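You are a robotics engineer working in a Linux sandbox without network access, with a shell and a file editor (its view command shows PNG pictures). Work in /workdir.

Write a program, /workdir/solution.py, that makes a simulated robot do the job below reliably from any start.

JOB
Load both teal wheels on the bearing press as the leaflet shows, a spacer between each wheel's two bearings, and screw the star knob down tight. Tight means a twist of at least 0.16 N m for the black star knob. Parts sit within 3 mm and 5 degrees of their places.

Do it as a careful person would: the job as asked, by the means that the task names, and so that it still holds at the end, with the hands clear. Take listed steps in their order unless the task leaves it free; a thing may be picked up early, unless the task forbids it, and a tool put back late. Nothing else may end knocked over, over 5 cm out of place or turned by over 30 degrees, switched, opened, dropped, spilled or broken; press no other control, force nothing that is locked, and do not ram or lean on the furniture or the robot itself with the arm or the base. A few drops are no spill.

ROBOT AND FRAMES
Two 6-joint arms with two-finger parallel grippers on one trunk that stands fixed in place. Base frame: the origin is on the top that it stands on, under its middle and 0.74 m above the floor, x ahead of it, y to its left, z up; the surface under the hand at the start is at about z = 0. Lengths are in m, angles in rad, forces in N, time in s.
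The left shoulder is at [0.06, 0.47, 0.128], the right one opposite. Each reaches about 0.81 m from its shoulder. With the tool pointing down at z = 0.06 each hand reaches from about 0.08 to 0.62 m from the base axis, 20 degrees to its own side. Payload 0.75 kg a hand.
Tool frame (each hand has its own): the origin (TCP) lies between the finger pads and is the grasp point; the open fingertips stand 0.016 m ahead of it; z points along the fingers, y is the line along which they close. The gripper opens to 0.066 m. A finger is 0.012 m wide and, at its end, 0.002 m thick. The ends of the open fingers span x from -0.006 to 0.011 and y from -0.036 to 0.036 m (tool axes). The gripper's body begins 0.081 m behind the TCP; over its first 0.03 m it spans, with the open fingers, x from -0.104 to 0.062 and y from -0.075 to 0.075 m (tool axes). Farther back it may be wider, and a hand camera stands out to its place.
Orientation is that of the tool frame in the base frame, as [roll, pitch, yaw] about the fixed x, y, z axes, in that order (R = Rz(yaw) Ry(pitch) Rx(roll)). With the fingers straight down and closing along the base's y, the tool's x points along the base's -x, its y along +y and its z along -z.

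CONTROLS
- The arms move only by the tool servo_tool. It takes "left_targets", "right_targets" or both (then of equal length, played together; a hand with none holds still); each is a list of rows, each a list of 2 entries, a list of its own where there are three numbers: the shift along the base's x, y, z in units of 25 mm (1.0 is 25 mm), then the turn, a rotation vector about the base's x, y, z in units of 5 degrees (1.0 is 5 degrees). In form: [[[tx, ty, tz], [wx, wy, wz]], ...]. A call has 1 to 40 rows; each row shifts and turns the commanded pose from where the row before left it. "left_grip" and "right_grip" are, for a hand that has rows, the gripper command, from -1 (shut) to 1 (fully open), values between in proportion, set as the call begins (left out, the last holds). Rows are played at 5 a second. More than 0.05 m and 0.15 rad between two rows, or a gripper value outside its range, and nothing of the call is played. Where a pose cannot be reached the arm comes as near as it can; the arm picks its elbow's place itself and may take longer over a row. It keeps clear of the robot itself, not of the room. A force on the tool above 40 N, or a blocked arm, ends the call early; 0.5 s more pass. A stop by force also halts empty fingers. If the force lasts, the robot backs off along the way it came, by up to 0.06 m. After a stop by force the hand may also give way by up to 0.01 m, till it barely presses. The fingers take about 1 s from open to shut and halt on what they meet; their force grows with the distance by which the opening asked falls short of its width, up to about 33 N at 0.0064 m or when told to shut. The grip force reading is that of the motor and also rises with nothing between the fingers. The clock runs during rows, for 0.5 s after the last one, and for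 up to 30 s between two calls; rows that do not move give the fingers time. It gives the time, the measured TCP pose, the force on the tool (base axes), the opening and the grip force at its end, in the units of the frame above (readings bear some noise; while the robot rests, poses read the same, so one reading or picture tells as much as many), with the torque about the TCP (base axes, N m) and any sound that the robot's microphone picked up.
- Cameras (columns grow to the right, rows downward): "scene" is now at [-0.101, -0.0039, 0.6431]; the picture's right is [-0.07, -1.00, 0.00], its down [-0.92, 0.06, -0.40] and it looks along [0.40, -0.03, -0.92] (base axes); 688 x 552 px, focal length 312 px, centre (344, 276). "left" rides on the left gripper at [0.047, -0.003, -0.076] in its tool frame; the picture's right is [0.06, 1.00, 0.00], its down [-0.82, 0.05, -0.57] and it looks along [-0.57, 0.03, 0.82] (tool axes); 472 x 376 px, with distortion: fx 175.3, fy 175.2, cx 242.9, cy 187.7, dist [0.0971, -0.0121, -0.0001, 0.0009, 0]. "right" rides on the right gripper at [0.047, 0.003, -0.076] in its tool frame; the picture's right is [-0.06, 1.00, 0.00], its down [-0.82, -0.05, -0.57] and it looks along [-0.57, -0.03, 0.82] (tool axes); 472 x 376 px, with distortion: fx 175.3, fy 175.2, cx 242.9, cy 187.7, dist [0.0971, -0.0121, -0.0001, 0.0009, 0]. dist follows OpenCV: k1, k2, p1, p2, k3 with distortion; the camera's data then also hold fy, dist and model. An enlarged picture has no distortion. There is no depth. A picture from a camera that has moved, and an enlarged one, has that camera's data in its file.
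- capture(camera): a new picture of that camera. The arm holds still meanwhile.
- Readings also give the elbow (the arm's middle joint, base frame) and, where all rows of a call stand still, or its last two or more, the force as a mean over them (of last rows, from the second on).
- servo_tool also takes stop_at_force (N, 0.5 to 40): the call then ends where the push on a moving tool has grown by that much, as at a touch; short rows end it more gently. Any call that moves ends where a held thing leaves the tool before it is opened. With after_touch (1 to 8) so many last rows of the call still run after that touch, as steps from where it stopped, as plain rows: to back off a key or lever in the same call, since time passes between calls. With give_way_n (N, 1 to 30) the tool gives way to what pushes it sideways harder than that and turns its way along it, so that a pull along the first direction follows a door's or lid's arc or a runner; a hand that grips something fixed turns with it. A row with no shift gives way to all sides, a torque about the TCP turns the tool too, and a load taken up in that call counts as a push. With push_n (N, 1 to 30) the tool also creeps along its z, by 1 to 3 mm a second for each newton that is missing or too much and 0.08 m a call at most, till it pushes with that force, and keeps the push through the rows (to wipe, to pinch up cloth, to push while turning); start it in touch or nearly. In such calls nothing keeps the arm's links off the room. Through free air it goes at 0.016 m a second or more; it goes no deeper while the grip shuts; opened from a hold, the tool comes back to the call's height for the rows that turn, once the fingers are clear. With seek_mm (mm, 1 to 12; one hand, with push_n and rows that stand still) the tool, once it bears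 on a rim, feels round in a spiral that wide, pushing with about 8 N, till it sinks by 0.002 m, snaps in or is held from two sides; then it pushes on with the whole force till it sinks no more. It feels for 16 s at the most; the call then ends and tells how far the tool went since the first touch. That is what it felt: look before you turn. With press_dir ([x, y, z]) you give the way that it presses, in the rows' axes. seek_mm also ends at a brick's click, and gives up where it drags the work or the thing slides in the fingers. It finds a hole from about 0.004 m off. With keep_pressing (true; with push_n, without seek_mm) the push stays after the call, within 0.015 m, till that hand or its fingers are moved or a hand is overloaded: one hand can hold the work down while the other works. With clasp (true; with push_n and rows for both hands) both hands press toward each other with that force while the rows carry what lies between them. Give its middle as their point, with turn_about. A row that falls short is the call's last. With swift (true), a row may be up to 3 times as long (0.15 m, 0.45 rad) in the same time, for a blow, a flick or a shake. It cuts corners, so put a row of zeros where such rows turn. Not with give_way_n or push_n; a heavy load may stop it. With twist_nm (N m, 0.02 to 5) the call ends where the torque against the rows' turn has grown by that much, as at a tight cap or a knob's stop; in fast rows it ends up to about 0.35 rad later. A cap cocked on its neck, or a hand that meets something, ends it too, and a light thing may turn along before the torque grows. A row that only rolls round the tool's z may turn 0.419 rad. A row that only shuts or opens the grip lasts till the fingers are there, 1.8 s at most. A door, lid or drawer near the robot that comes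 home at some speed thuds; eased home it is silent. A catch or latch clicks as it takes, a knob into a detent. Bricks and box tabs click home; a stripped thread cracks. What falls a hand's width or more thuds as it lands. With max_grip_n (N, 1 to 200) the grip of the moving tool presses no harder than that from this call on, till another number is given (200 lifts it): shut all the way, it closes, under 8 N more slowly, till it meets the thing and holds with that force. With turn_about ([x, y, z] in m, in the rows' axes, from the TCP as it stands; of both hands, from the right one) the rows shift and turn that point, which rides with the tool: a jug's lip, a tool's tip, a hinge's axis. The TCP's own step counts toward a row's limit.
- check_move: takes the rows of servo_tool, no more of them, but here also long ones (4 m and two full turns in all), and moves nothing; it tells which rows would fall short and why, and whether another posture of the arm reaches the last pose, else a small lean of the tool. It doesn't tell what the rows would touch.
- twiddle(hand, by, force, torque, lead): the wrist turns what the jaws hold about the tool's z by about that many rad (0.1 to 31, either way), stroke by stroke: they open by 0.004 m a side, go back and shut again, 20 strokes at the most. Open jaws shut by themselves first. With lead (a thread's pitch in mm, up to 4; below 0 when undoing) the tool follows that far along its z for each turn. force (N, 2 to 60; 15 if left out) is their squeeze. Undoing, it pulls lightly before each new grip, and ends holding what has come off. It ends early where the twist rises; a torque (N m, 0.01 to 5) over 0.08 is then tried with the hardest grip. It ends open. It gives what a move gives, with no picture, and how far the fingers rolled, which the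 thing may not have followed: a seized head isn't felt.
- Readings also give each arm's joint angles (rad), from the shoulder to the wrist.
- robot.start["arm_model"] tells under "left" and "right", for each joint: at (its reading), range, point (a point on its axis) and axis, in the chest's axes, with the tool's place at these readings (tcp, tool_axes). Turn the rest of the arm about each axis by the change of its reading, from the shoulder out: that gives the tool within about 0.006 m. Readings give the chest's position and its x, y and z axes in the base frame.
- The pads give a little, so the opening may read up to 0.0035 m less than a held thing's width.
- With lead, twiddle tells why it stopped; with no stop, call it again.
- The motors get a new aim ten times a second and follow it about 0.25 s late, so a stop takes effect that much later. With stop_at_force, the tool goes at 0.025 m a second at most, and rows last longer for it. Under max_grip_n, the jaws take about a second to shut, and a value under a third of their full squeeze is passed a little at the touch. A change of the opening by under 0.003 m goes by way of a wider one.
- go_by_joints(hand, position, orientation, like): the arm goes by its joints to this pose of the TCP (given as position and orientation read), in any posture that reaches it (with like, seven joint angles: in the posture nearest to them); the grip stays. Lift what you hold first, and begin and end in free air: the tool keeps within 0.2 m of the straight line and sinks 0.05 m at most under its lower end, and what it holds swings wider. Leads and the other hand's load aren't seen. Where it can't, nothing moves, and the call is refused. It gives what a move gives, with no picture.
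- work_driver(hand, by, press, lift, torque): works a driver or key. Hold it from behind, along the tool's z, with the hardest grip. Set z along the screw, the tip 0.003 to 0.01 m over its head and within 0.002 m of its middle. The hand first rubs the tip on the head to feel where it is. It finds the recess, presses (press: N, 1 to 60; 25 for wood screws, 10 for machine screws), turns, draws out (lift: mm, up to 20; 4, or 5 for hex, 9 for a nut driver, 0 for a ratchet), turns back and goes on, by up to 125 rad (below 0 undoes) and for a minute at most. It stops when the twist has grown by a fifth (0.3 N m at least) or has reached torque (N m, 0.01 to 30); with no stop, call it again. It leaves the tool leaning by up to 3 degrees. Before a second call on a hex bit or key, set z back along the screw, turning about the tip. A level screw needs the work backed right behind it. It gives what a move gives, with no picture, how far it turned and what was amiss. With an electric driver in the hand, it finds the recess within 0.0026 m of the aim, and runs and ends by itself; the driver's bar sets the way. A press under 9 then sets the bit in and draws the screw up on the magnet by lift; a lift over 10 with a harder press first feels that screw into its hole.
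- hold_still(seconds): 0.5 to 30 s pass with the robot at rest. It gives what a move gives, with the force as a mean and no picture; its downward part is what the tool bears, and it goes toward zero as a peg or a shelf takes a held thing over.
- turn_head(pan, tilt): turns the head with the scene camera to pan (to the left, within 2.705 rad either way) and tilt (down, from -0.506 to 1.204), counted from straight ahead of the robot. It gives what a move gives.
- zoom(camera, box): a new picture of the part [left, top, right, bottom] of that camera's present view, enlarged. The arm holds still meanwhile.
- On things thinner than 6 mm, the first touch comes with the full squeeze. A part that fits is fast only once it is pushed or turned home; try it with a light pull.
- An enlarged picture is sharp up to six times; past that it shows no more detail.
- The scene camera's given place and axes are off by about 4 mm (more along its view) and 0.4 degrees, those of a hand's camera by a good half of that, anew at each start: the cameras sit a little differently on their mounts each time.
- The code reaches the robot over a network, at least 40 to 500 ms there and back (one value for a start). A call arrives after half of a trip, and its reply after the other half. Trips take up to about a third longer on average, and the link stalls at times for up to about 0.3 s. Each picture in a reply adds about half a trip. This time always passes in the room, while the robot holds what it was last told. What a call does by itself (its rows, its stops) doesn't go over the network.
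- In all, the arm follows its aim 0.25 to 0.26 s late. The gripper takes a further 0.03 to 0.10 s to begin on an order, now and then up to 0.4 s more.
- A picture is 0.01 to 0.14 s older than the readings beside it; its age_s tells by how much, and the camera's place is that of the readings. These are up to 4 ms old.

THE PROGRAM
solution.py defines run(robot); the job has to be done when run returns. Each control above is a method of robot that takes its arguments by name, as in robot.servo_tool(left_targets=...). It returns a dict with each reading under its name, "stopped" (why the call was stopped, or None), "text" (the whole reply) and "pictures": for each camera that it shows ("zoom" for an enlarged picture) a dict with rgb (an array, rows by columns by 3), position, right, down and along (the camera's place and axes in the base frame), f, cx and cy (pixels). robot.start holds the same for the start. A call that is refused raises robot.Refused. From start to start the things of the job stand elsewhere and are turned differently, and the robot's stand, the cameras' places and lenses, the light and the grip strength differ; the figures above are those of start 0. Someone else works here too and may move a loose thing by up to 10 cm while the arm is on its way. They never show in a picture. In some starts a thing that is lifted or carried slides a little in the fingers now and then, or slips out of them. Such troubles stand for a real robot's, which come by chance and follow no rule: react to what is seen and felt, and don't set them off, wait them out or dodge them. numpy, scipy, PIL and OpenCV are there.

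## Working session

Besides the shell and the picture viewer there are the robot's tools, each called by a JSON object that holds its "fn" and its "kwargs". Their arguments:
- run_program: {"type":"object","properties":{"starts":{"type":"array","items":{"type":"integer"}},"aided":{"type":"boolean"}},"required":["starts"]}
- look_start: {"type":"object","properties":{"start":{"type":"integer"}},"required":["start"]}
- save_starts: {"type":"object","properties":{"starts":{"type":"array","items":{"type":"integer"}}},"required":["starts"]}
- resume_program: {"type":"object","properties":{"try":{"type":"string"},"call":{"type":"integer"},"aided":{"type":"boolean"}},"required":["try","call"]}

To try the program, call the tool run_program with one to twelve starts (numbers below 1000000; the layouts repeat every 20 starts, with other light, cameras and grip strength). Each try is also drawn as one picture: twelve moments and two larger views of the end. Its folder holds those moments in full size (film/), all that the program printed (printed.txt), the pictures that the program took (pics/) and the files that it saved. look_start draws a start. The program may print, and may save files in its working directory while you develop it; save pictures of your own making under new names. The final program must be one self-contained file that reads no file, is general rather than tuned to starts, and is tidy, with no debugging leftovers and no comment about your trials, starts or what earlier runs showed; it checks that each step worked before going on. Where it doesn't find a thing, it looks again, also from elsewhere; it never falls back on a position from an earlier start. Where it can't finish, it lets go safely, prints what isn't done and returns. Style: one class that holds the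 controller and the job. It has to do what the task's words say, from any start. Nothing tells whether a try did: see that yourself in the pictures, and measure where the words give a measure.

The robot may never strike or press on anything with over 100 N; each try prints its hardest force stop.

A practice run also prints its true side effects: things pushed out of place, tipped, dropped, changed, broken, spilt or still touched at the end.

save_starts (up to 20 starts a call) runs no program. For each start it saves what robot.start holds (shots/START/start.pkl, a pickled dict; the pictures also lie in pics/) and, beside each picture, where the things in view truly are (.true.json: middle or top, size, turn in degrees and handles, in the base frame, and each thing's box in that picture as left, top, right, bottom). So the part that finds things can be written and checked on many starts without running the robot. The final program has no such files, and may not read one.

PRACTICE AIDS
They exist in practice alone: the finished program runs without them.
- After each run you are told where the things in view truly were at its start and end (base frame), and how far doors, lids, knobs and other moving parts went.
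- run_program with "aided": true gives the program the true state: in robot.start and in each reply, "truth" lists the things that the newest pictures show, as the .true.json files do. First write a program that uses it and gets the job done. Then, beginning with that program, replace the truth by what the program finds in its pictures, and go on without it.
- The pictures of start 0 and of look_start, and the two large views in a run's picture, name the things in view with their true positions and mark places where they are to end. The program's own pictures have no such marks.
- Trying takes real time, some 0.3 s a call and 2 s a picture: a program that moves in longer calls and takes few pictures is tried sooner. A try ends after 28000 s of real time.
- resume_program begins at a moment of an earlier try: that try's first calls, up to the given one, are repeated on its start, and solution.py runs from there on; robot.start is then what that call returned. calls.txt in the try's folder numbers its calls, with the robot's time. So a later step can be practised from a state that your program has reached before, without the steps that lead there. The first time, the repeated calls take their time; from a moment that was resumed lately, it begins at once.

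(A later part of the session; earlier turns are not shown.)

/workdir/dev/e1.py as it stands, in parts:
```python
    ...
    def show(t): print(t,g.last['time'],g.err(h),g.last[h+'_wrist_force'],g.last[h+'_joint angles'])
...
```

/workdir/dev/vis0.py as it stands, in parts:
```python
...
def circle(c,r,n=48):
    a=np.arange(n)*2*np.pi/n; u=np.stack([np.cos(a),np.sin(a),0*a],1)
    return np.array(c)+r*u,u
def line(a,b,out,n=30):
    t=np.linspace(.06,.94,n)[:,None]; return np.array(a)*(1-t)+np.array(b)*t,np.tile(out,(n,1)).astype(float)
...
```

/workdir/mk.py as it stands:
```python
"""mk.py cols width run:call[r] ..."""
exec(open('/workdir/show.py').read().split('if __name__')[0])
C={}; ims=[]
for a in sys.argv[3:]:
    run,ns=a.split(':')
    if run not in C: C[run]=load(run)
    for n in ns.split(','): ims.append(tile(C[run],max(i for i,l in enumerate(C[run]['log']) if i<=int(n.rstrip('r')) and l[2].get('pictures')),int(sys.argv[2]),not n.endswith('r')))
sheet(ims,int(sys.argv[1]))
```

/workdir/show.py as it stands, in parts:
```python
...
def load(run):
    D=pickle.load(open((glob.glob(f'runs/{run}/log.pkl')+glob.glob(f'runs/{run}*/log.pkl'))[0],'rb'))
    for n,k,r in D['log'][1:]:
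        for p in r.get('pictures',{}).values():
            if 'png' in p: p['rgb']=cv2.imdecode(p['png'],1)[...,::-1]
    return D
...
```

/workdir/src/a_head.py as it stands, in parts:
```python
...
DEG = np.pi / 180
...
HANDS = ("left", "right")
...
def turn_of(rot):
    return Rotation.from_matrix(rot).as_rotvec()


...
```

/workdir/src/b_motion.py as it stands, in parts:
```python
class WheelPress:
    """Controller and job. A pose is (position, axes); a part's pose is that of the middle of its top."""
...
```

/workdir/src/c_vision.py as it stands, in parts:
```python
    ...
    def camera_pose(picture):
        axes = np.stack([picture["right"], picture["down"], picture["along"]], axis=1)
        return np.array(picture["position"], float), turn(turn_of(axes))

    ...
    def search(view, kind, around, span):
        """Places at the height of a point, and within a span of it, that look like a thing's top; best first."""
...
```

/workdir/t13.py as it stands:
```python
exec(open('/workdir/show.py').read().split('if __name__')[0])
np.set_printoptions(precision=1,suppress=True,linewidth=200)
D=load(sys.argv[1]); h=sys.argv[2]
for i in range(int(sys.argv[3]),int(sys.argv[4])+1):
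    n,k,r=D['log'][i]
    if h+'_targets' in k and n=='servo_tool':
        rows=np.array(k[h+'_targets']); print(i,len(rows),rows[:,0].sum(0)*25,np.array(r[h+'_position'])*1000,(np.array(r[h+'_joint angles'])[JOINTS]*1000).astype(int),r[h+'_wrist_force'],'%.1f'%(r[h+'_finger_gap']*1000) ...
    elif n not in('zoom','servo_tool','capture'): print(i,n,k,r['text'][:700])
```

```bash
cd /workdir && python3 mk.py 4 400 045_start9187:287,290,296,298r,312r,361,363r,380r,438,440r,260,487r && python3 t13.py 045_start9187 left 284 298; python3 t13.py 045_start9187 left 355 363; python3 t13.py 045_start9187 left 432 440;  python3 t13.py 045_start9187 left 254 262; python3 t13.py 045_start9187 left 478 494
```

```text
284 8 [ -0.   -0.  120.9] [222.3 151.6 198.7] [ 1257  -250  2016  -342  1000 -2276] [0.6, -1.0, -3.8] 20.4 
285 7 [  37.2 -154.9    1.4] [259.9  -2.5 204.4] [ 1279   222  1459  -337  1010 -2356] [-3.1, 7.7, -2.9] 20.4 
286 8 [ -2.4  -1.3 -42. ] [258.2  -4.9 167.8] [ 1285   262  1517  -354   948 -2335] [0.8, -0.6, 2.7] 20.4 
288 8 [ 21.9 -15.7 -13. ] [280.1 -20.1 151.4] [ 1248   347  1442  -337   930 -2370] [-0.9, 4.3, -0.2] 20.4 
289 8 [ 0.1 -0.5  4.1] [280.2 -21.1 157.6] [ 1248   335  1445  -342   920 -2368] [0.2, -1.2, 3.1] 20.4 
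291 8 [-0.6  0.4 -1.3] [279.4 -21.1 156.8] [ 1253   337  1445  -349   925 -2360] [0.2, 0.1, 2.7] 20.4 
293 8 [ 0.2  0.2 -0.8] [280.  -21.1 154.1] [ 1248   346  1436  -335   932 -2375] [-1.0, 5.7, 0.0] 20.4 
295 8 [0.2 0.5 0.9] [279.9 -20.7 157.1] [ 1250   335  1445  -344   925 -2363] [1.3, -1.8, 3.6] 20.4 
297 11 [ -0.   0. -22.] [281.4 -21.7 146.7] [ 1251   342  1478  -372   874 -2335] [-0.7, 2.2, 12.9] 20.4 
355 8 [ 0.5  0.5 -0.2] [284.8 -16.6 153.8] [ 1169   293  1522  -115   796 -2889] [1.2, -1.9, 3.5] 21.0 
356 8 [-0.2 -0.4  0.2] [283.7 -17.4 154.5] [ 1173   293  1520  -120   799 -2885] [0.4, -0.7, 3.7] 21.0 
357 8 [ 0.5  0.  -0.2] [284.1 -16.6 152.4] [ 1173   298  1515  -124   808 -2880] [-1.8, 3.6, 1.1] 21.0 
358 8 [ 0.2 -0.4  1.1] [284.8 -17.8 153.3] [ 1171   297  1518  -120   798 -2889] [0.8, -1.5, 2.6] 21.0 
360 8 [-0.5 -0.   0.5] [284.7 -17.8 155.5] [ 1171   295  1515  -119   801 -2887] [1.1, -1.0, 3.6] 21.0 
362 11 [ -0.    0.  -21.8] [285.7 -21.4 146.4] [ 1173   300  1548  -131   733 -2876] [1.1, -0.7, 12.1] 21.0 
432 8 [ 0.7 -0.1  0.6] [285.  -18.1 154.7] [ 1173   298  1513  -131   801 -2868] [0.8, -0.8, 3.4] 20.5 
434 8 [-0.4 -0.3 -0.3] [285.3 -18.1 153.1] [ 1171   304  1508  -120   812 -2880] [-1.2, 3.8, 0.2] 20.5 
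435 8 [-0.6 -0.2  0.6] [284.7 -18.5 154. ] [ 1173   298  1515  -127   798 -2880] [0.8, -1.6, 3.3] 20.5 
437 8 [0.1 0.4 0.1] [285.1 -17.9 153.9] [ 1173   297  1517  -129   801 -2871] [1.1, -1.5, 2.6] 20.5 
439 10 [ -0.    0.  -20.8] [285.5 -18.4 143.6] [ 1173   304  1545  -134   756 -2873] [-2.2, 5.3, 12.3] 20.5 
254 8 [-0.4 -0.1  0.4] [280.9 -21.3 157.6] [ 1250   344  1431  -346   939 -2361] [1.0, -0.6, 3.0] 28.4 
255 8 [ 0.2 -0.4 -0. ] [281.1 -21.9 157.7] [ 1248   344  1429  -342   935 -2367] [0.1, -0.9, 3.7] 28.4 
257 8 [ 0.5  0.3 -0.2] [281.1 -22.5 156.9] [ 1248   346  1429  -342   934 -2367] [0.2, -0.7, 3.0] 28.4 
258 8 [0.3 0.5 0.4] [280.8 -21.5 158.3] [ 1248   344  1428  -337   941 -2372] [0.8, -0.7, 2.0] 28.4 
259 8 [ 0.5 -0.1 -0.5] [281.6 -21.7 156.8] [ 1246   344  1433  -339   930 -2372] [0.4, -2.0, 3.1] 28.4 
261 10 [ -0.    0.  -20.6] [281.6 -21.1 136.9] [ 1246   358  1480  -356   873 -2347] [0.4, -0.4, 3.6] 28.4 
262 11 [  0.    0.  -46.5] [280.6 -21.2  90.4] [ 1248   408  1564  -403   747 -2278] [0.2, -0.7, 2.3] 28.4 
478 check_move {'left_targets': [[[-0.6915533111160488, -2.0656179393571805, -0.30899175597753903], [0.14835680794623807, -0.037187142189631504, -2.4736870195094602]], [[-1.069912810546676, -1.83136436383867, -0.31401641759244425], [0.13597660293871675, -0.0685354274906566, -2.4801394448269636]], [[-1.3822360389046806, -1.5328570114092765, -0.3190027441792953], [0.11703730729717522, -0.09608816491779566, -2.486573366614679]], [[-1.6189772394704627, -1.1869799952939952, -0.32395242158748006], [0.09264344050658167, -0.11850118742366071, -2.4929824418685964]], [[-1.774627126770052, -0.8116357553815079, -0.328866849747701], [0.06416518952205875, -0.13473984409032913, -2.499360312132882]], [[-1.8476877847308226, -0.42483265625202216, -0.33374712719341115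], [0.03315422509164753, -0.14412835188470174, -2.505700613181446]], [[0.08187085895631441, -0.20272592416059165, -0.8311120746194867], [-0.04153386969423356, -0.12447101492404639, 0.11255802094014836]], [[0.05160050189745302, -0.12469708451656625, -0.8395433763451932], [-0.030972723721426332, -0.082595000765247, 0.05848806226195133]], [[0.019095126815751318, -0.044517962130377065, -0.8439073836384081], [-0.01588585318745337, -0.03408660730204626, 0.010505123274820687]], [[-0.015148794874320082, 0.03805256103289856, -0.8437351959582889], [0.0037991363602944347, 0.0201619747436148, -0.030413788237139132]], [[-0.05061911140276543, 0.12314700620438046, -0.8383826168414937], [0.028101488514753237, 0.07911364599342444, -0.0634224065043548]], [[-0.0867985049711506, 0.21074159007574145, -0.8270537514162618], [0.056987503795492285, 0.14160716993714623, -0.0878310909080173]], [[0.41806070330728584, -0.3492149608044848, -0.34117339696375093], [-0.15484409738786525, -0.31108446622696134, 0.16739498791401028]], [[0.3446392445025248, -0.30048035582021404, -0.3976315419328963], [-0.1025024836263343, -0.1939666679362351, 0.07431861204729273]], [[0.2696448053680256, -0.24344906202937167, -0.46065296998304583], [-0.0418221781492828, -0.06927848773496166, 0.00021060181449253116]], [[0.19382493209674445, -0.17621454231787514, -0.526055974041002], [0.025765553441189477, 0.060229763144248605, -0.0538049823824067]], [[0.11755043196860493, -0.0977086466706989, -0.5892053708580952], [0.09896288403228667, 0.19148431790854728, -0.08741978098266366]], [[0.0409558212915595, -0.00783411534333922, -0.6452774401599554], [0.17665384389974495, 0.3212565552147017, -0.10117418998839262]], [[0.6673048460574793, -0.6067968370964893, 1.446157981314286], [-0.3764925765357443, -0.8761385694648478, 0.4023436887356678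]], [[0.41539065053949775, -0.2716800902585026, 1.432051072921695], [-0.13133378808222068, -0.5007957301061063, 0.3925586604312713]], [[0.14060039268781965, -0.013212427832081097, 1.3675046585031658], [0.04276568600634261, -0.11246770279171145, 0.2641718711709297]], [[-0.14125790059004828, 0.17251476285746414, 1.2912496694719866], [0.14201274057005817, 0.24581127277850892, 0.019717966779221018]], [[-0.41507001985815695, 0.3050466442731192, 1.2339564441034612], [0.16638890561985334, 0.5360258832066731, -0.32395142476884753]], [[-0.6669665248319201, 0.41413111198606134, 1.2128118437584623], [0.11929982226014503, 0.729776492337771, -0.7388533998894554]]]} every row is in reach
479 13 [-172.2 -226.7  -49.8] [153.9 214.6 203.8] [ 1461  -590  2286  -393  1018 -2213] [0.8, -5.0, 2.6] 20.5 
480 12 [  -1.1   -0.5 -168.3] [153.5 213.8  39.1] [ 1461  -246  2655  -864   442 -1620] [0.4, -0.7, 2.3] 20.5 
481 14 [  0.  -0. -24.] [152.6 213.9  22.3] [ 1464  -178  2676 -1016   393 -1456] [-1.6, -2.7, -1.4] 20.5 stopped in row 11 (lef
482 5 [0. 0. 0.] [149.6 213.2  23.1] [ 1471  -185  2676  -995   389 -1487] [-2.4, -4.9, -0.9] 33.2 
483 10 [  0.    0.  176.9] [152.9 216.3 194.5] [ 1466  -564  2290  -393  1038 -2225] [0.5, -1.2, -4.1] 33.9 
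484 check_move {'left_targets': [[[-0.2712664057895431, 0.19498450143529134, 0.04373761089515704], [0.019065536223133988, 0.012250711955082937, -0.0009593451740990229]], [[-0.25438126686895046, 0.2023325248619834, 0.04173744809464308], [0.014540495915576983, 0.00791982875037602, 0.0031785501525832547]], [[-0.23743815130335078, 0.2087095287768359, 0.039717849347701284], [0.009744126370484104, 0.0039366843865025975, 0.007206367020898461]], [[-0.22048740937246736, 0.2141285404235349, 0.0376764584451339], [0.0047022145974963325, 0.0003134538227133504, 0.011124236535826025]], [[-0.20357786229550534, 0.21860492024002864, 0.03561096298851485], [-0.000559027228128713, -0.002939459489045045, 0.014932467960250034]], [[-0.18675671549470696, 0.22215623488416214, 0.03351910539440395], [-0.0060130782395077555, -0.005813425009947792, 0.01863154671623197]], [[0.08187085895631441, -0.20272592416058388, -0.8311120746194867], [-0.041533869694229966, -0.1244710149240442, 0.11255802094014644]], [[0.05160050189744636, -0.12469708451657402, -0.8395433763451843], [-0.03097272372142869, -0.08259500076524733, 0.05848806226194877]], [[0.01909512681575576, -0.044517962130375954, -0.8439073836384003], [-0.01588585318746145, -0.03408660730204127, 0.010505123274823489]], [[-0.01514879487431342, 0.03805256103290078, -0.8437351959583067], [0.003799136360302721, 0.02016197474361138, -0.030413788237138376]], [[-0.050619111402763206, 0.12314700620437935, -0.8383826168414898], [0.028101488514758046, 0.07911364599341886, -0.06342240650436722]], [[-0.08679850497115948, 0.210741590075747, -0.8270537514162479], [0.056987503795485735, 0.14160716993715083, -0.08783109090801018]], [[0.41806070330728806, -0.3492149608045081, -0.3411733969637487], [-0.15484409738787266, -0.311084466226964, 0.16739498791401153]], [[0.34463924450253147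, -0.30048035582020294, -0.3976315419328874], [-0.1025024836263298, -0.19396666793623646, 0.07431861204729193]], [[0.26964480536802116, -0.24344906202936167, -0.4606529699830597], [-0.04182217814927166, -0.06927848773496732, 0.0002106018144900341]], [[0.19382493209675555, -0.1762145423178807, -0.5260559740410059], [0.025765553441183694, 0.06022976314425232, -0.05380498238239848]], [[0.1175504319685916, -0.0977086466706989, -0.5892053708580991], [0.09896288403228308, 0.19148431790854648, -0.08741978098266107]], [[0.0409558212915595, -0.00783411534333922, -0.6452774401599615], [0.17665384389974692, 0.32125655521470653, -0.10117418998839572]], [[0.6673048460574793, -0.6067968370964893, 1.446157981314286], [-0.3764925765357443, -0.8761385694648478, 0.4023436887356678]], [[0.41539065053949775, -0.2716800902585026, 1.432051072921695], [-0.13133378808222068, -0.5007957301061063, 0.3925586604312713]], [[0.14060039268781965, -0.013212427832081097, 1.3675046585031658], [0.04276568600634261, -0.11246770279171145, 0.2641718711709297]], [[-0.14125790059004828, 0.17251476285746414, 1.2912496694719866], [0.14201274057005817, 0.24581127277850892, 0.019717966779221018]], [[-0.41507001985815695, 0.3050466442731192, 1.2339564441034612], [0.16638890561985334, 0.5360258832066731, -0.32395142476884753]], [[-0.6669665248319201, 0.41413111198606134, 1.2128118437584623], [0.11929982226014503, 0.729776492337771, -0.7388533998894554]]]} every row is in reach
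485 3 [-33.5  32.1   2.6] [119.9 244.3 202.9] [ 1653  -709  2353  -447  1141 -2039] [0.3, -6.1, 1.9] 65.5 
486 10 [  -0.8   -0.6 -122.4] [120.  245.6  82.9] [ 1663  -520  2669  -639   742 -1728] [-0.3, -0.2, 3.0] 65.5 
488 check_move {'left_targets': [[[0.09538863330752045, -0.21480345511661114, 0.7989189012509845], [-0.019621395518645234, -0.06546301735377336, 0.11337845201560315]], [[0.05543374992391881, -0.13528581241439852, 0.8091191168013234], [0.007317391528528425, -0.00039947850737026666, 0.07206554366966245]], [[0.0148850678798218, -0.059666589186130325, 0.815687969704948], [0.027164752547026192, 0.05952911190152113, 0.021454721972335642]], [[-0.025501877299731746, 0.012564468652963567, 0.8194038979142093], [0.04009073417803735, 0.11286508352548189, -0.03741313629435416]], [[-0.06501209117442786, 0.08207601695127242, 0.8207867415090975], [0.046377005300143936, 0.15834905492700277, -0.1033246330152417]], [[-0.10298858570347402, 0.14962404230937532, 0.820083016829849], [0.046407438085139724, 0.1949444841389553, -0.17493410584987076]], [[0.07987472769819037, -0.1858298732722774, -0.8163359238751133], [-0.02737126474435055, -0.10607197646281735, 0.09868913456326424]], [[0.05035359413829932, -0.11330991584475814, -0.8216551325098131], [-0.020708109111769922, -0.07054080375382701, 0.052311078715419505]], [[0.018714618964030816, -0.03949366578077207, -0.8228759566540855], [-0.010876735667846034, -0.029345468970505145, 0.010567842096578529]], [[-0.014654609101061311, 0.03573188689714124, -0.8196992391478153], [0.002219900981277727, 0.01689011442298358, -0.02578758670542557]], [[-0.04934691158270832, 0.11241172264793153, -0.8117072716168366], [0.01864708454166754, 0.06743709885343577, -0.05608726954392442]], [[-0.08494138521035755, 0.19048993405282988, -0.7983781990485861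], [0.038437534923183185, 0.12147425608769528, -0.07976537383956842]], [[0.4000428912302012, -0.32995623138349695, -0.36837020284777977], [-0.11195525581482552, -0.27244789229542, 0.15308718444272135]], [[0.33591666185562197, -0.285343444526418, -0.41538117544032527], [-0.07372980148506886, -0.17147911365199597, 0.07173322040546584]], [[0.2687328182175097, -0.2348378976679577, -0.4669746036363015], [-0.029872462770475446, -0.06301791625619908, 0.004901991174377986]], [[0.19907212833163213, -0.1770206357129145, -0.5201545836545551], [0.018727625879833093, 0.0509916451490814, -0.04645738210441733]], [[0.12729230515821977, -0.11103825956468305, -0.5715471993168314], [0.07128615790924145, 0.16836862520842363, -0.081912427458498]], [[0.05362061333114898, -0.03670213263201383, -0.6175719563919252], [0.12715087782320808, 0.28679620770580444, -0.1015776497713258]], [[0.6355834339938515, -0.5281188769816614, 1.3659298855463746], [-0.26321057282599347, -0.7845682404664517, 0.39272071627673405]], [[0.38498910088610616, -0.2482449745524007, 1.369804829609872], [-0.08269341859304247, -0.4356253620213235, 0.3549602453916355]], [[0.12244515821301372, -0.026826935358249537, 1.33433546729451], [0.03936153598670685, -0.0903413965259673, 0.22199751479591578]], [[-0.13927212706192238, 0.14140203947180074, 1.2880553879384697], [0.10289124266557267, 0.2200598460696748, -0.0014966006282522923]], [[-0.38855734255839547, 0.2725259068660657, 1.2527205443832368], [0.110251302059015, 0.46869487121017145, -0.30131091991153514]], [[-0.6151882600028635, 0.3892629225723554, 1.2398056832595783], [0.0658289056837656, 0.635809070810423, -0.6559936669928015]]]} every row is in reach
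489 9 [ 33.9 -33.5 -45.2] [153.1 212.1  37.5] [ 1426  -237  2635  -735   426 -1768] [0.8, 0.6, 1.5] 33.6 
491 7 [  0.   -0.  -21.3] [152.8 212.9  25.6] [ 1429  -194  2653  -834   386 -1663] [-1.6, -2.0, -0.1] 33.6 stopped in row 6 (left
492 7 [  0.   -0.  -10.4] [152.3 213.3  25.3] [ 1431  -194  2653  -831   386 -1660] [0.6, 1.7, -1.2] 33.6 stopped in row 5 (left
493 10 [  0.    0.  174.7] [153.5 214.1 194.4] [ 1421  -546  2264  -319  1044 -2299] [0.4, -1.6, -4.9] 33.6 
494 13 [175.6 228.4  53.2] [327.1 438.5 250.8] [  344  -520  2045  -318  1312 -2142] [-3.8, 1.3, -3.8] 33.6 
```

View /workdir/m.png

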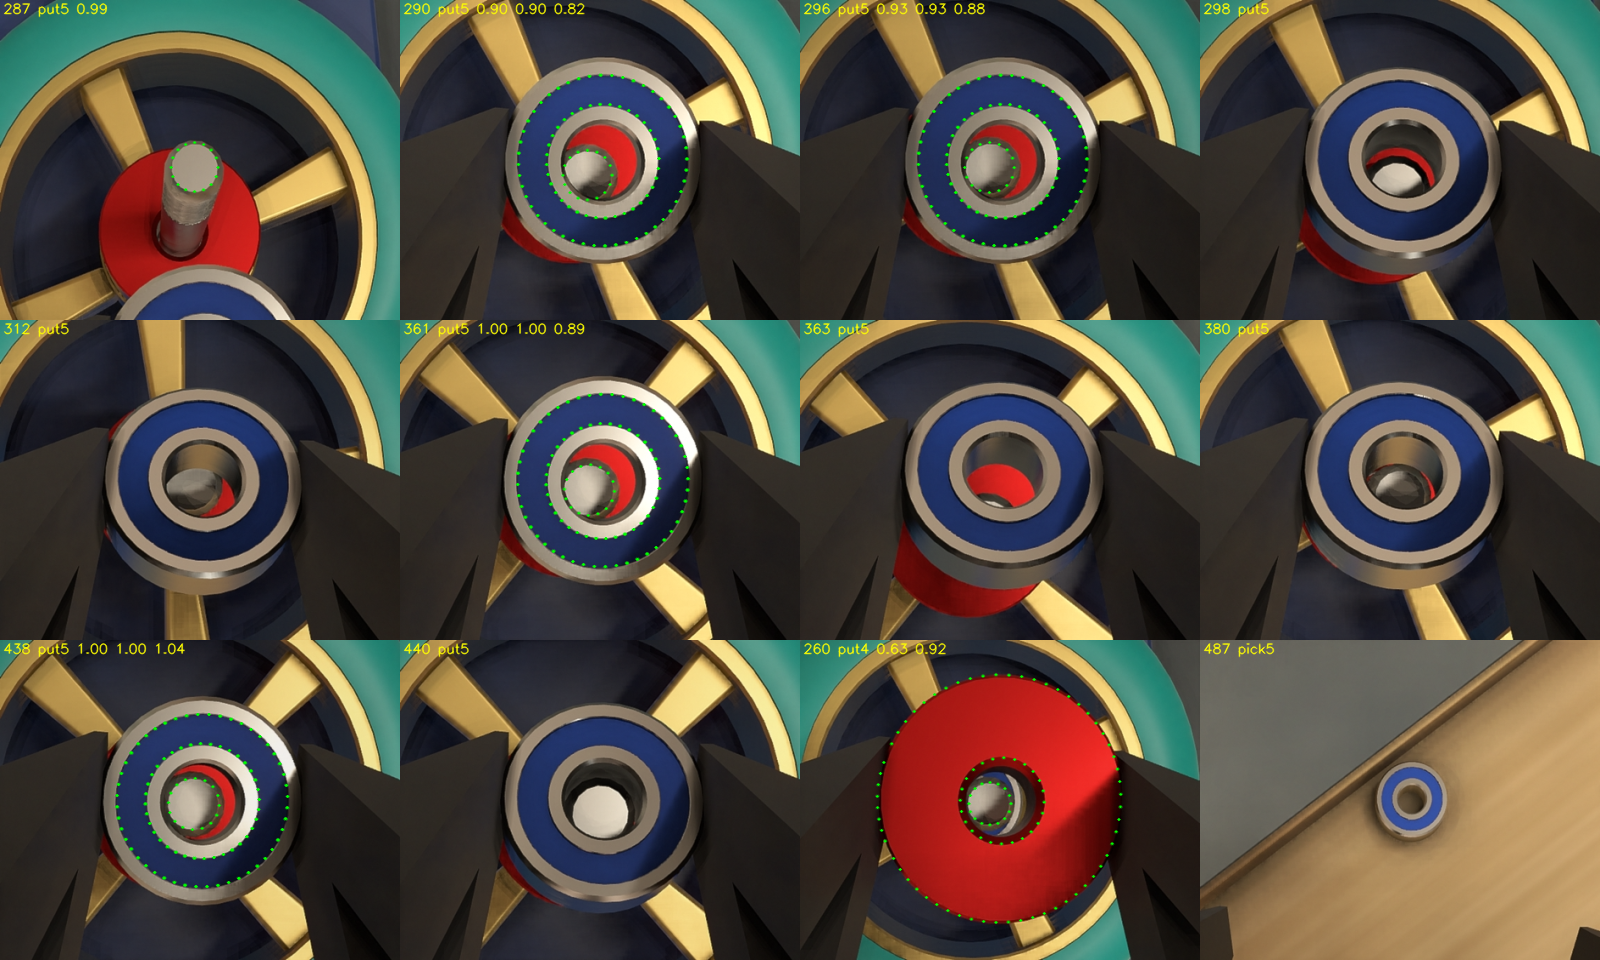

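```bash
cd /workdir && cat show.py | head -40; cat > t37.py <<'E'
exec(open('/workdir/show.py').read().split('if __name__')[0])
np.set_printoptions(precision=2,suppress=True,linewidth=200)
for run in sys.argv[1:]:
    D=load(run); print(run)
    for h in HANDS:
        out=[]
        for i,(n,k,r) in enumerate(D['log']):
            if n=='start': p=r['pictures'][h]
            elif n=='zoom' and k['camera']==h: p=r['pictures']['zoom']
            else:
                if h+'_position' in r: last=r
                continue
            if n=='start': last=r
            has=h+'_position' in r
            rr=r if has else last
            R=Rotation.from_euler('xyz',rr[h+'_orientation']).as_matrix(); t=np.array(rr[h+'_position'])
            eye,ax=WheelPress.camera_pose(p)
            out.append((i,has,R.T@(eye-t)*1000,turn_of(R.T@ax)/DEG))
        for o in out[:3]+out[3::max(1,len(out)//10)]: print(' ',h,*o)
E
python3 t37.py 045_start9187 045_start6416
```

```text
"""show.py run cols width sel...   sel: tag or call number or a-b"""
import sys
src=''.join(open(f).read() for f in sorted(__import__('glob').glob('src/[a-y]_*.py'))); exec(src)
import pickle,glob
WheelPress.gain={c:np.ones(3,np.float32) for c in ('scene','left','right')}
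def load(run):
    D=pickle.load(open((glob.glob(f'runs/{run}/log.pkl')+glob.glob(f'runs/{run}*/log.pkl'))[0],'rb'))
    for n,k,r in D['log'][1:]:
        for p in r.get('pictures',{}).values():
            if 'png' in p: p['rgb']=cv2.imdecode(p['png'],1)[...,::-1]
    return D
def pic(D,n): return list(D['log'][n][2]['pictures'].values())[0]
def view(D,f): return dict(f['view'],picture=pic(D,f['n']),image=pic(D,f['n'])['rgb'].astype(np.float32)/255)
def dots(im,v,shape,p,A,col,sc):
    E=WheelPress.outline(shape,A.T@(v['eye']-p)) if isinstance(shape,str) else shape
    for q in project(v,p+E[:,:3]@A.T): cv2.circle(im,tuple(np.round(((q+.5)*sc-.5)*16).astype(int)),14,col,-1,cv2.LINE_AA,4)
def tile(D,n,w,over=True,fits=None):
    im=np.ascontiguousarray(pic(D,n)['rgb'][...,::-1]); sc=w/im.shape[1]; im=cv2.resize(im,(w,int(w*.8)),interpolation=cv2.INTER_CUBIC if sc>1 else cv2.INTER_AREA); txt=''
    for f in (D['fits'] if fits is None else fits):
        if f['n']==n and over:
            dots(im,f['view'],f['shape'],f['out'][0],f['out'][1],(0,255,0) if f['out'][2]>.5 else (255,0,255),sc); txt+=' %.2f'%f['out'][2]
    cv2.putText(im,f"{n} {D['log'][n][2].get('tag')}{txt[-25:]}",(3,13),0,.45,(0,255,255),1,cv2.LINE_AA); return im
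def sheet(ims,cols,out='m.png'):
    ims=ims+[np.zeros_like(ims[0])]*(-len(ims)%cols); cv2.imwrite(out,np.vstack([np.hstack(ims[i:i+cols]) for i in range(0,len(ims),cols)]))
def select(D,sel):
    N=[i for i,(n,k,r) in enumerate(D['log']) if i and r.get('pictures')]; out=[]
    for s in sel:
        if s[0].isdigit(): a=s.split('-'); out+=[i for i in N if int(a[0])<=i<=int(a[-1])]
        else: out+=[i for i in N if s in str(D['log'][i][2].get('tag'))]
    return out
if __name__=='__main__':
    D=load(sys.argv[1]); sel=sys.argv[4:]; over='raw' not in sel
    sheet([tile(D,n,int(sys.argv[3]),over) for n in select(D,[s for s in sel if s!='raw'])],int(sys.argv[2]))
045_start9187
  left 0 True [ 46.71  -3.22 -76.53] [-28.03 -26.46  83.61]
  left 17 False [ 47.34  -2.79 -75.89] [-28.11 -26.37  83.65]
  left 18 False [ 47.34  -2.79 -75.89] [-28.12 -26.38  83.65]
  left 22 False [ 47.6   -2.52 -75.93] [-28.07 -26.37  83.6 ]
  left 251 False [ 47.46  -2.71 -76.09] [-28.07 -26.36  83.7 ]
  left 268 False [ 47.5   -2.38 -76.06] [-28.06 -26.36  83.59]
  left 287 False [ 47.93  -2.72 -76.17] [-28.15 -26.39  83.67]
  left 298 False [ 47.8   -2.46 -75.85] [-28.08 -26.38  83.66]
  left 339 False [ 47.14  -2.43 -76.3 ] [-28.13 -26.45  83.67]
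  left 359 False [ 47.66  -2.67 -75.95] [-28.1  -26.37  83.59]
  left 392 False [ 47.12  -2.47 -76.1 ] [-28.1  -26.39  83.59]
  left 427 False [ 47.49  -2.48 -76.17] [-28.03 -26.42  83.65]
  left 440 False [ 47.86  -2.75 -75.81] [-28.05 -26.43  83.65]
  left 487 False [ 47.78  -2.4  -75.98] [-28.06 -26.44  83.62]
  right 0 True [ 46.27   2.59 -75.62] [-26.83 -28.54  90.19]
  right 26 False [ 47.09   3.16 -75.17] [-26.88 -28.52  90.21]
  right 27 False [ 47.04   3.16 -75.08] [-26.89 -28.52  90.21]
  right 30 False [ 46.92   3.15 -75.09] [-26.95 -28.53  90.15]
  right 47 False [ 47.25   3.37 -75.56] [-26.97 -28.51  90.18]
  right 68 False [ 47.37   3.12 -75.3 ] [-26.91 -28.54  90.12]
  right 89 False [ 47.22   3.03 -75.43] [-26.93 -28.48  90.14]
  right 116 False [ 47.19   2.93 -75.2 ] [-26.88 -28.45  90.18]
  right 130 False [ 46.73   2.93 -75.81] [-26.88 -28.47  90.23]
  right 143 False [ 47.21   3.11 -75.19] [-26.96 -28.55  90.13]
  right 163 False [ 47.01   3.06 -75.58] [-26.88 -28.43  90.21]
  right 179 False [ 47.08   3.02 -75.3 ] [-26.96 -28.49  90.12]
  right 194 False [ 47.3    3.27 -75.3 ] [-26.91 -28.52  90.23]
  right 218 False [ 47.07   3.1  -75.29] [-26.93 -28.49  90.16]
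045_start6416
  left 0 True [ 47.28  -2.7  -76.52] [-27.94 -26.47  83.65]
  left 17 False [ 46.95  -2.54 -76.07] [-28.2  -26.45  83.69]
  left 18 False [ 46.9   -2.54 -75.98] [-28.21 -26.47  83.69]
  left 21 False [ 47.23  -2.95 -76.21] [-28.15 -26.39  83.64]
  left 49 False [ 46.9   -2.76 -76.24] [-28.14 -26.38  83.65]
  left 66 False [ 46.88  -2.89 -76.09] [-28.19 -26.48  83.59]
  left 83 False [ 47.09  -2.64 -76.12] [-28.19 -26.37  83.68]
  left 98 False [ 47.1   -3.37 -76.26] [-28.13 -26.48  83.62]
  left 114 False [ 46.75  -2.8  -76.43] [-28.13 -26.38  83.63]
  left 129 False [ 47.08  -2.39 -76.3 ] [-28.12 -26.39  83.65]
  left 248 False [ 46.93  -2.57 -76.31] [-28.22 -26.45  83.65]
  left 262 False [ 46.9   -2.91 -76.32] [-28.11 -26.4   83.7 ]
  left 413 False [ 46.72  -2.52 -76.09] [-28.24 -26.49  83.62]
  left 430 False [ 47.23  -2.51 -76.24] [-28.19 -26.42  83.7 ]
  right 0 True [ 47.22   2.99 -75.41] [-26.76 -28.59  90.21]
  right 26 False [ 46.62   2.97 -75.25] [-26.97 -28.63  90.19]
  right 27 False [ 46.57   2.97 -75.16] [-26.98 -28.63  90.19]
  right 30 False [ 46.26   3.   -75.76] [-26.9 -28.5  90.2]
  right 159 False [ 46.61   2.73 -75.64] [-26.91 -28.55  90.28]
  right 200 False [ 46.62   2.46 -75.58] [-26.88 -28.61  90.23]
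  right 236 False [ 46.58   2.7  -75.34] [-26.9  -28.61  90.2 ]
  right 304 False [ 46.46   2.63 -75.71] [-26.92 -28.57  90.23]
  right 338 False [ 46.87   3.12 -75.82] [-26.93 -28.55  90.3 ]
  right 363 False [ 46.78   2.89 -75.73] [-26.95 -28.56  90.27]
  right 390 False [ 46.38   3.01 -75.53] [-26.93 -28.63  90.18]
  right 462 False [ 46.56   3.15 -75.27] [-26.87 -28.62  90.26]
  right 513 False [ 46.63   2.8  -75.47] [-26.9  -28.64  90.25]
  right 562 False [ 46.94   2.81 -75.81] [-26.93 -28.57  90.27]
```

```bash
cd /workdir && cat > t38.py <<'E'
import re,glob,sys,numpy as np,cv2
rows=[]
num=r'[-\d.e]+'
for f in sorted(sum([glob.glob(f'runs/{r}*/printed.txt') for r in sys.argv[1:]],[])):
    rod={};off=None
    for l in open(f):
        m=re.search(r'(left|right) rod \[(.*?)\]',l)
        if m: rod[m[1]]=np.array(m[2].split(),float)
        m=re.search(r'--- (\w+) (\w+)',l)
        if m: kind,hand=m[1],m[2]
        m=re.search(r'\] ([\d.]+) off part \[(.*?)\]',l)
        if m: off=np.array(m[2].split(),float); cl=float(m[1])
        m=re.search(r'entered (\S+) aim \[(.*?)\]',l)
        if m and off is not None:
            s=1 if hand=='left' else -1
            o=rod[hand][:2]-[60,470*s]; dist=np.linalg.norm(o); o/=dist; t=np.array([-o[1],o[0]])*s
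            aim=np.array(m[2].split(),float)
            rows.append((f[5:19],kind,hand,-off[:2]@o,-off[:2]@t,float(m[1]),cl,dist,np.linalg.norm(-off[:2]-aim),off[2]))
kinds=['bearing','spacer','wheel','drift']; ims=[]
for k in kinds:
    im=np.full((500,500,3),255,np.uint8)
    for r in (1,2): cv2.circle(im,(250,250),100*r,(200,200,200),1)
    cv2.line(im,(0,250),(500,250),(200,200,200));cv2.line(im,(250,0),(250,500),(200,200,200))
    R=[r for r in rows if r[1]==k]
    for r in R: cv2.circle(im,(int(250+100*r[3]),int(250-100*r[4])),4,(0,160,0) if r[5]>5 else (0,0,255),-1 if r[6]>.3 else 1)
    cv2.putText(im,k+' (right = outward) %d/%d'%(sum(r[5]<=5 for r in R),len(R)),(5,20),0,.6,(0,0,0),1); ims.append(im)
    for r in R:
        if r[5]<=5: print(*[('%.2f'%x if not isinstance(x,str) else x) for x in r])
cv2.imwrite('m.png',np.vstack([np.hstack(ims[:2]),np.hstack(ims[2:])]))
E
python3 t38.py 038 039 040 041 042 043 045
```

```text
038_start201/p bearing left 1.06 0.09 3.40 0.34 514.26 1.76 -15.25
038_start211/p bearing right 0.16 0.17 -0.40 0.40 532.77 0.87 -14.82
039_start213/p bearing right 0.39 -1.80 -1.10 0.25 490.45 2.11 -15.96
039_start213/p bearing right 0.94 -0.88 4.10 0.29 490.45 1.74 -13.72
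039_start213/p bearing right 1.21 -1.72 -0.60 0.21 490.45 2.47 -13.91
039_start213/p bearing right 0.54 -0.73 1.80 0.27 490.45 1.22 -12.99
039_start213/p bearing right 1.40 -1.79 0.60 0.19 490.45 2.46 -15.94
039_start213/p bearing right 0.70 -0.16 1.90 0.23 490.45 1.03 -7.76
039_start213/p bearing right 0.73 -2.14 -2.00 0.25 490.45 2.29 -15.24
039_start213/p bearing right 0.37 -1.94 -1.50 0.29 490.45 1.87 -13.88
039_start213/p bearing right 1.44 -2.68 -1.20 0.23 490.45 3.11 -13.28
039_start213/p bearing right 0.23 -0.96 -0.50 0.28 490.45 1.03 -15.49
039_start213/p bearing right 0.84 -1.29 0.50 0.21 490.45 1.66 -14.77
039_start213/p bearing right 0.82 -2.15 0.40 0.24 490.45 2.24 -15.31
039_start213/p bearing right 0.62 -0.93 -0.60 0.27 490.45 1.24 -13.03
039_start213/p bearing right 1.35 -1.96 -1.00 0.25 490.45 2.42 -15.00
039_start213/p bearing right 1.32 -1.68 -1.00 0.25 490.45 2.19 -14.83
039_start213/p bearing right 1.03 -1.13 -0.40 0.28 490.45 1.59 -15.65
039_start213/p bearing right -1.22 0.61 -1.00 0.26 490.45 1.28 -16.14
039_start213/p bearing right -0.70 1.10 -0.30 0.22 490.45 1.32 -16.00
039_start213/p bearing right -0.67 1.03 -0.10 0.24 490.45 1.24 -16.81
039_start213/p bearing right 1.62 -1.65 0.20 0.22 490.45 2.33 -14.68
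039_start213/p bearing right 1.42 -1.56 1.40 0.28 490.45 2.12 -15.83
039_start213/p bearing right 2.01 -1.76 0.00 0.24 490.45 2.69 -14.52
039_start213/p bearing right -0.98 0.52 -0.00 0.27 490.45 1.07 -14.21
039_start213/p bearing right -1.01 0.50 -0.10 0.28 490.45 1.10 -13.81
039_start213/p bearing right -0.95 0.45 0.00 0.26 490.45 1.02 -13.85
039_start213/p bearing right 0.26 -1.24 -0.70 0.26 490.45 1.25 -14.71
039_start213/p bearing right 0.51 -1.05 0.50 0.25 490.45 1.17 -15.66
042_start230/p bearing right -0.76 -0.35 3.00 0.52 551.85 0.36 -15.36
045_start9187/ bearing right 0.02 0.41 -0.50 0.46 514.94 0.82 -15.88
045_start9187/ bearing right 0.44 0.59 -0.10 0.49 514.94 1.34 -16.11
045_start9187/ bearing left 0.60 -0.13 0.60 0.68 546.59 1.31 -16.60
045_start9187/ bearing left 1.03 -0.28 -0.50 0.69 546.59 1.75 -16.53
045_start9187/ bearing left 0.32 0.06 2.50 0.84 546.59 1.03 -14.86
038_start211/p spacer right -0.04 -0.15 3.70 0.29 532.77 0.54 -18.57
038_start211/p spacer right 0.09 -0.43 2.10 0.24 532.77 1.25 -18.28
039_start213/p spacer right 0.63 -1.09 -2.90 0.27 490.45 1.32 -18.69
039_start213/p spacer right 0.94 0.77 3.90 0.19 490.45 1.37 -16.65
039_start213/p spacer right 0.85 0.76 -3.90 0.22 490.45 1.72 -18.56
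039_start213/p spacer right 0.95 0.76 -0.60 0.21 490.45 1.69 -17.35
039_start213/p spacer right 0.89 -1.23 -1.40 0.24 490.45 1.62 -16.62
039_start213/p spacer right 0.14 -0.69 -1.30 0.27 490.45 0.67 -18.22
039_start213/p spacer right -0.25 0.52 -1.20 0.28 490.45 0.69 -17.51
039_start213/p spacer right 0.19 -0.63 -1.30 0.29 490.45 0.63 -16.11
039_start213/p spacer right -0.05 -0.69 -2.00 0.34 490.45 0.60 -18.78
039_start213/p spacer right 0.38 0.73 3.70 0.23 490.45 0.97 -19.58
039_start213/p spacer right 0.90 0.92 -1.40 0.22 490.45 2.23 -18.07
039_start213/p spacer right 0.93 0.84 4.40 0.20 490.45 2.01 -16.56
039_start213/p spacer right 0.78 0.48 4.10 0.23 490.45 2.09 -17.86
040_start217/p spacer left -1.26 0.63 0.40 0.41 517.77 0.85 -17.48
039_start213/p drift right 0.27 -2.80 -1.90 0.22 490.45 2.61 -22.93
```

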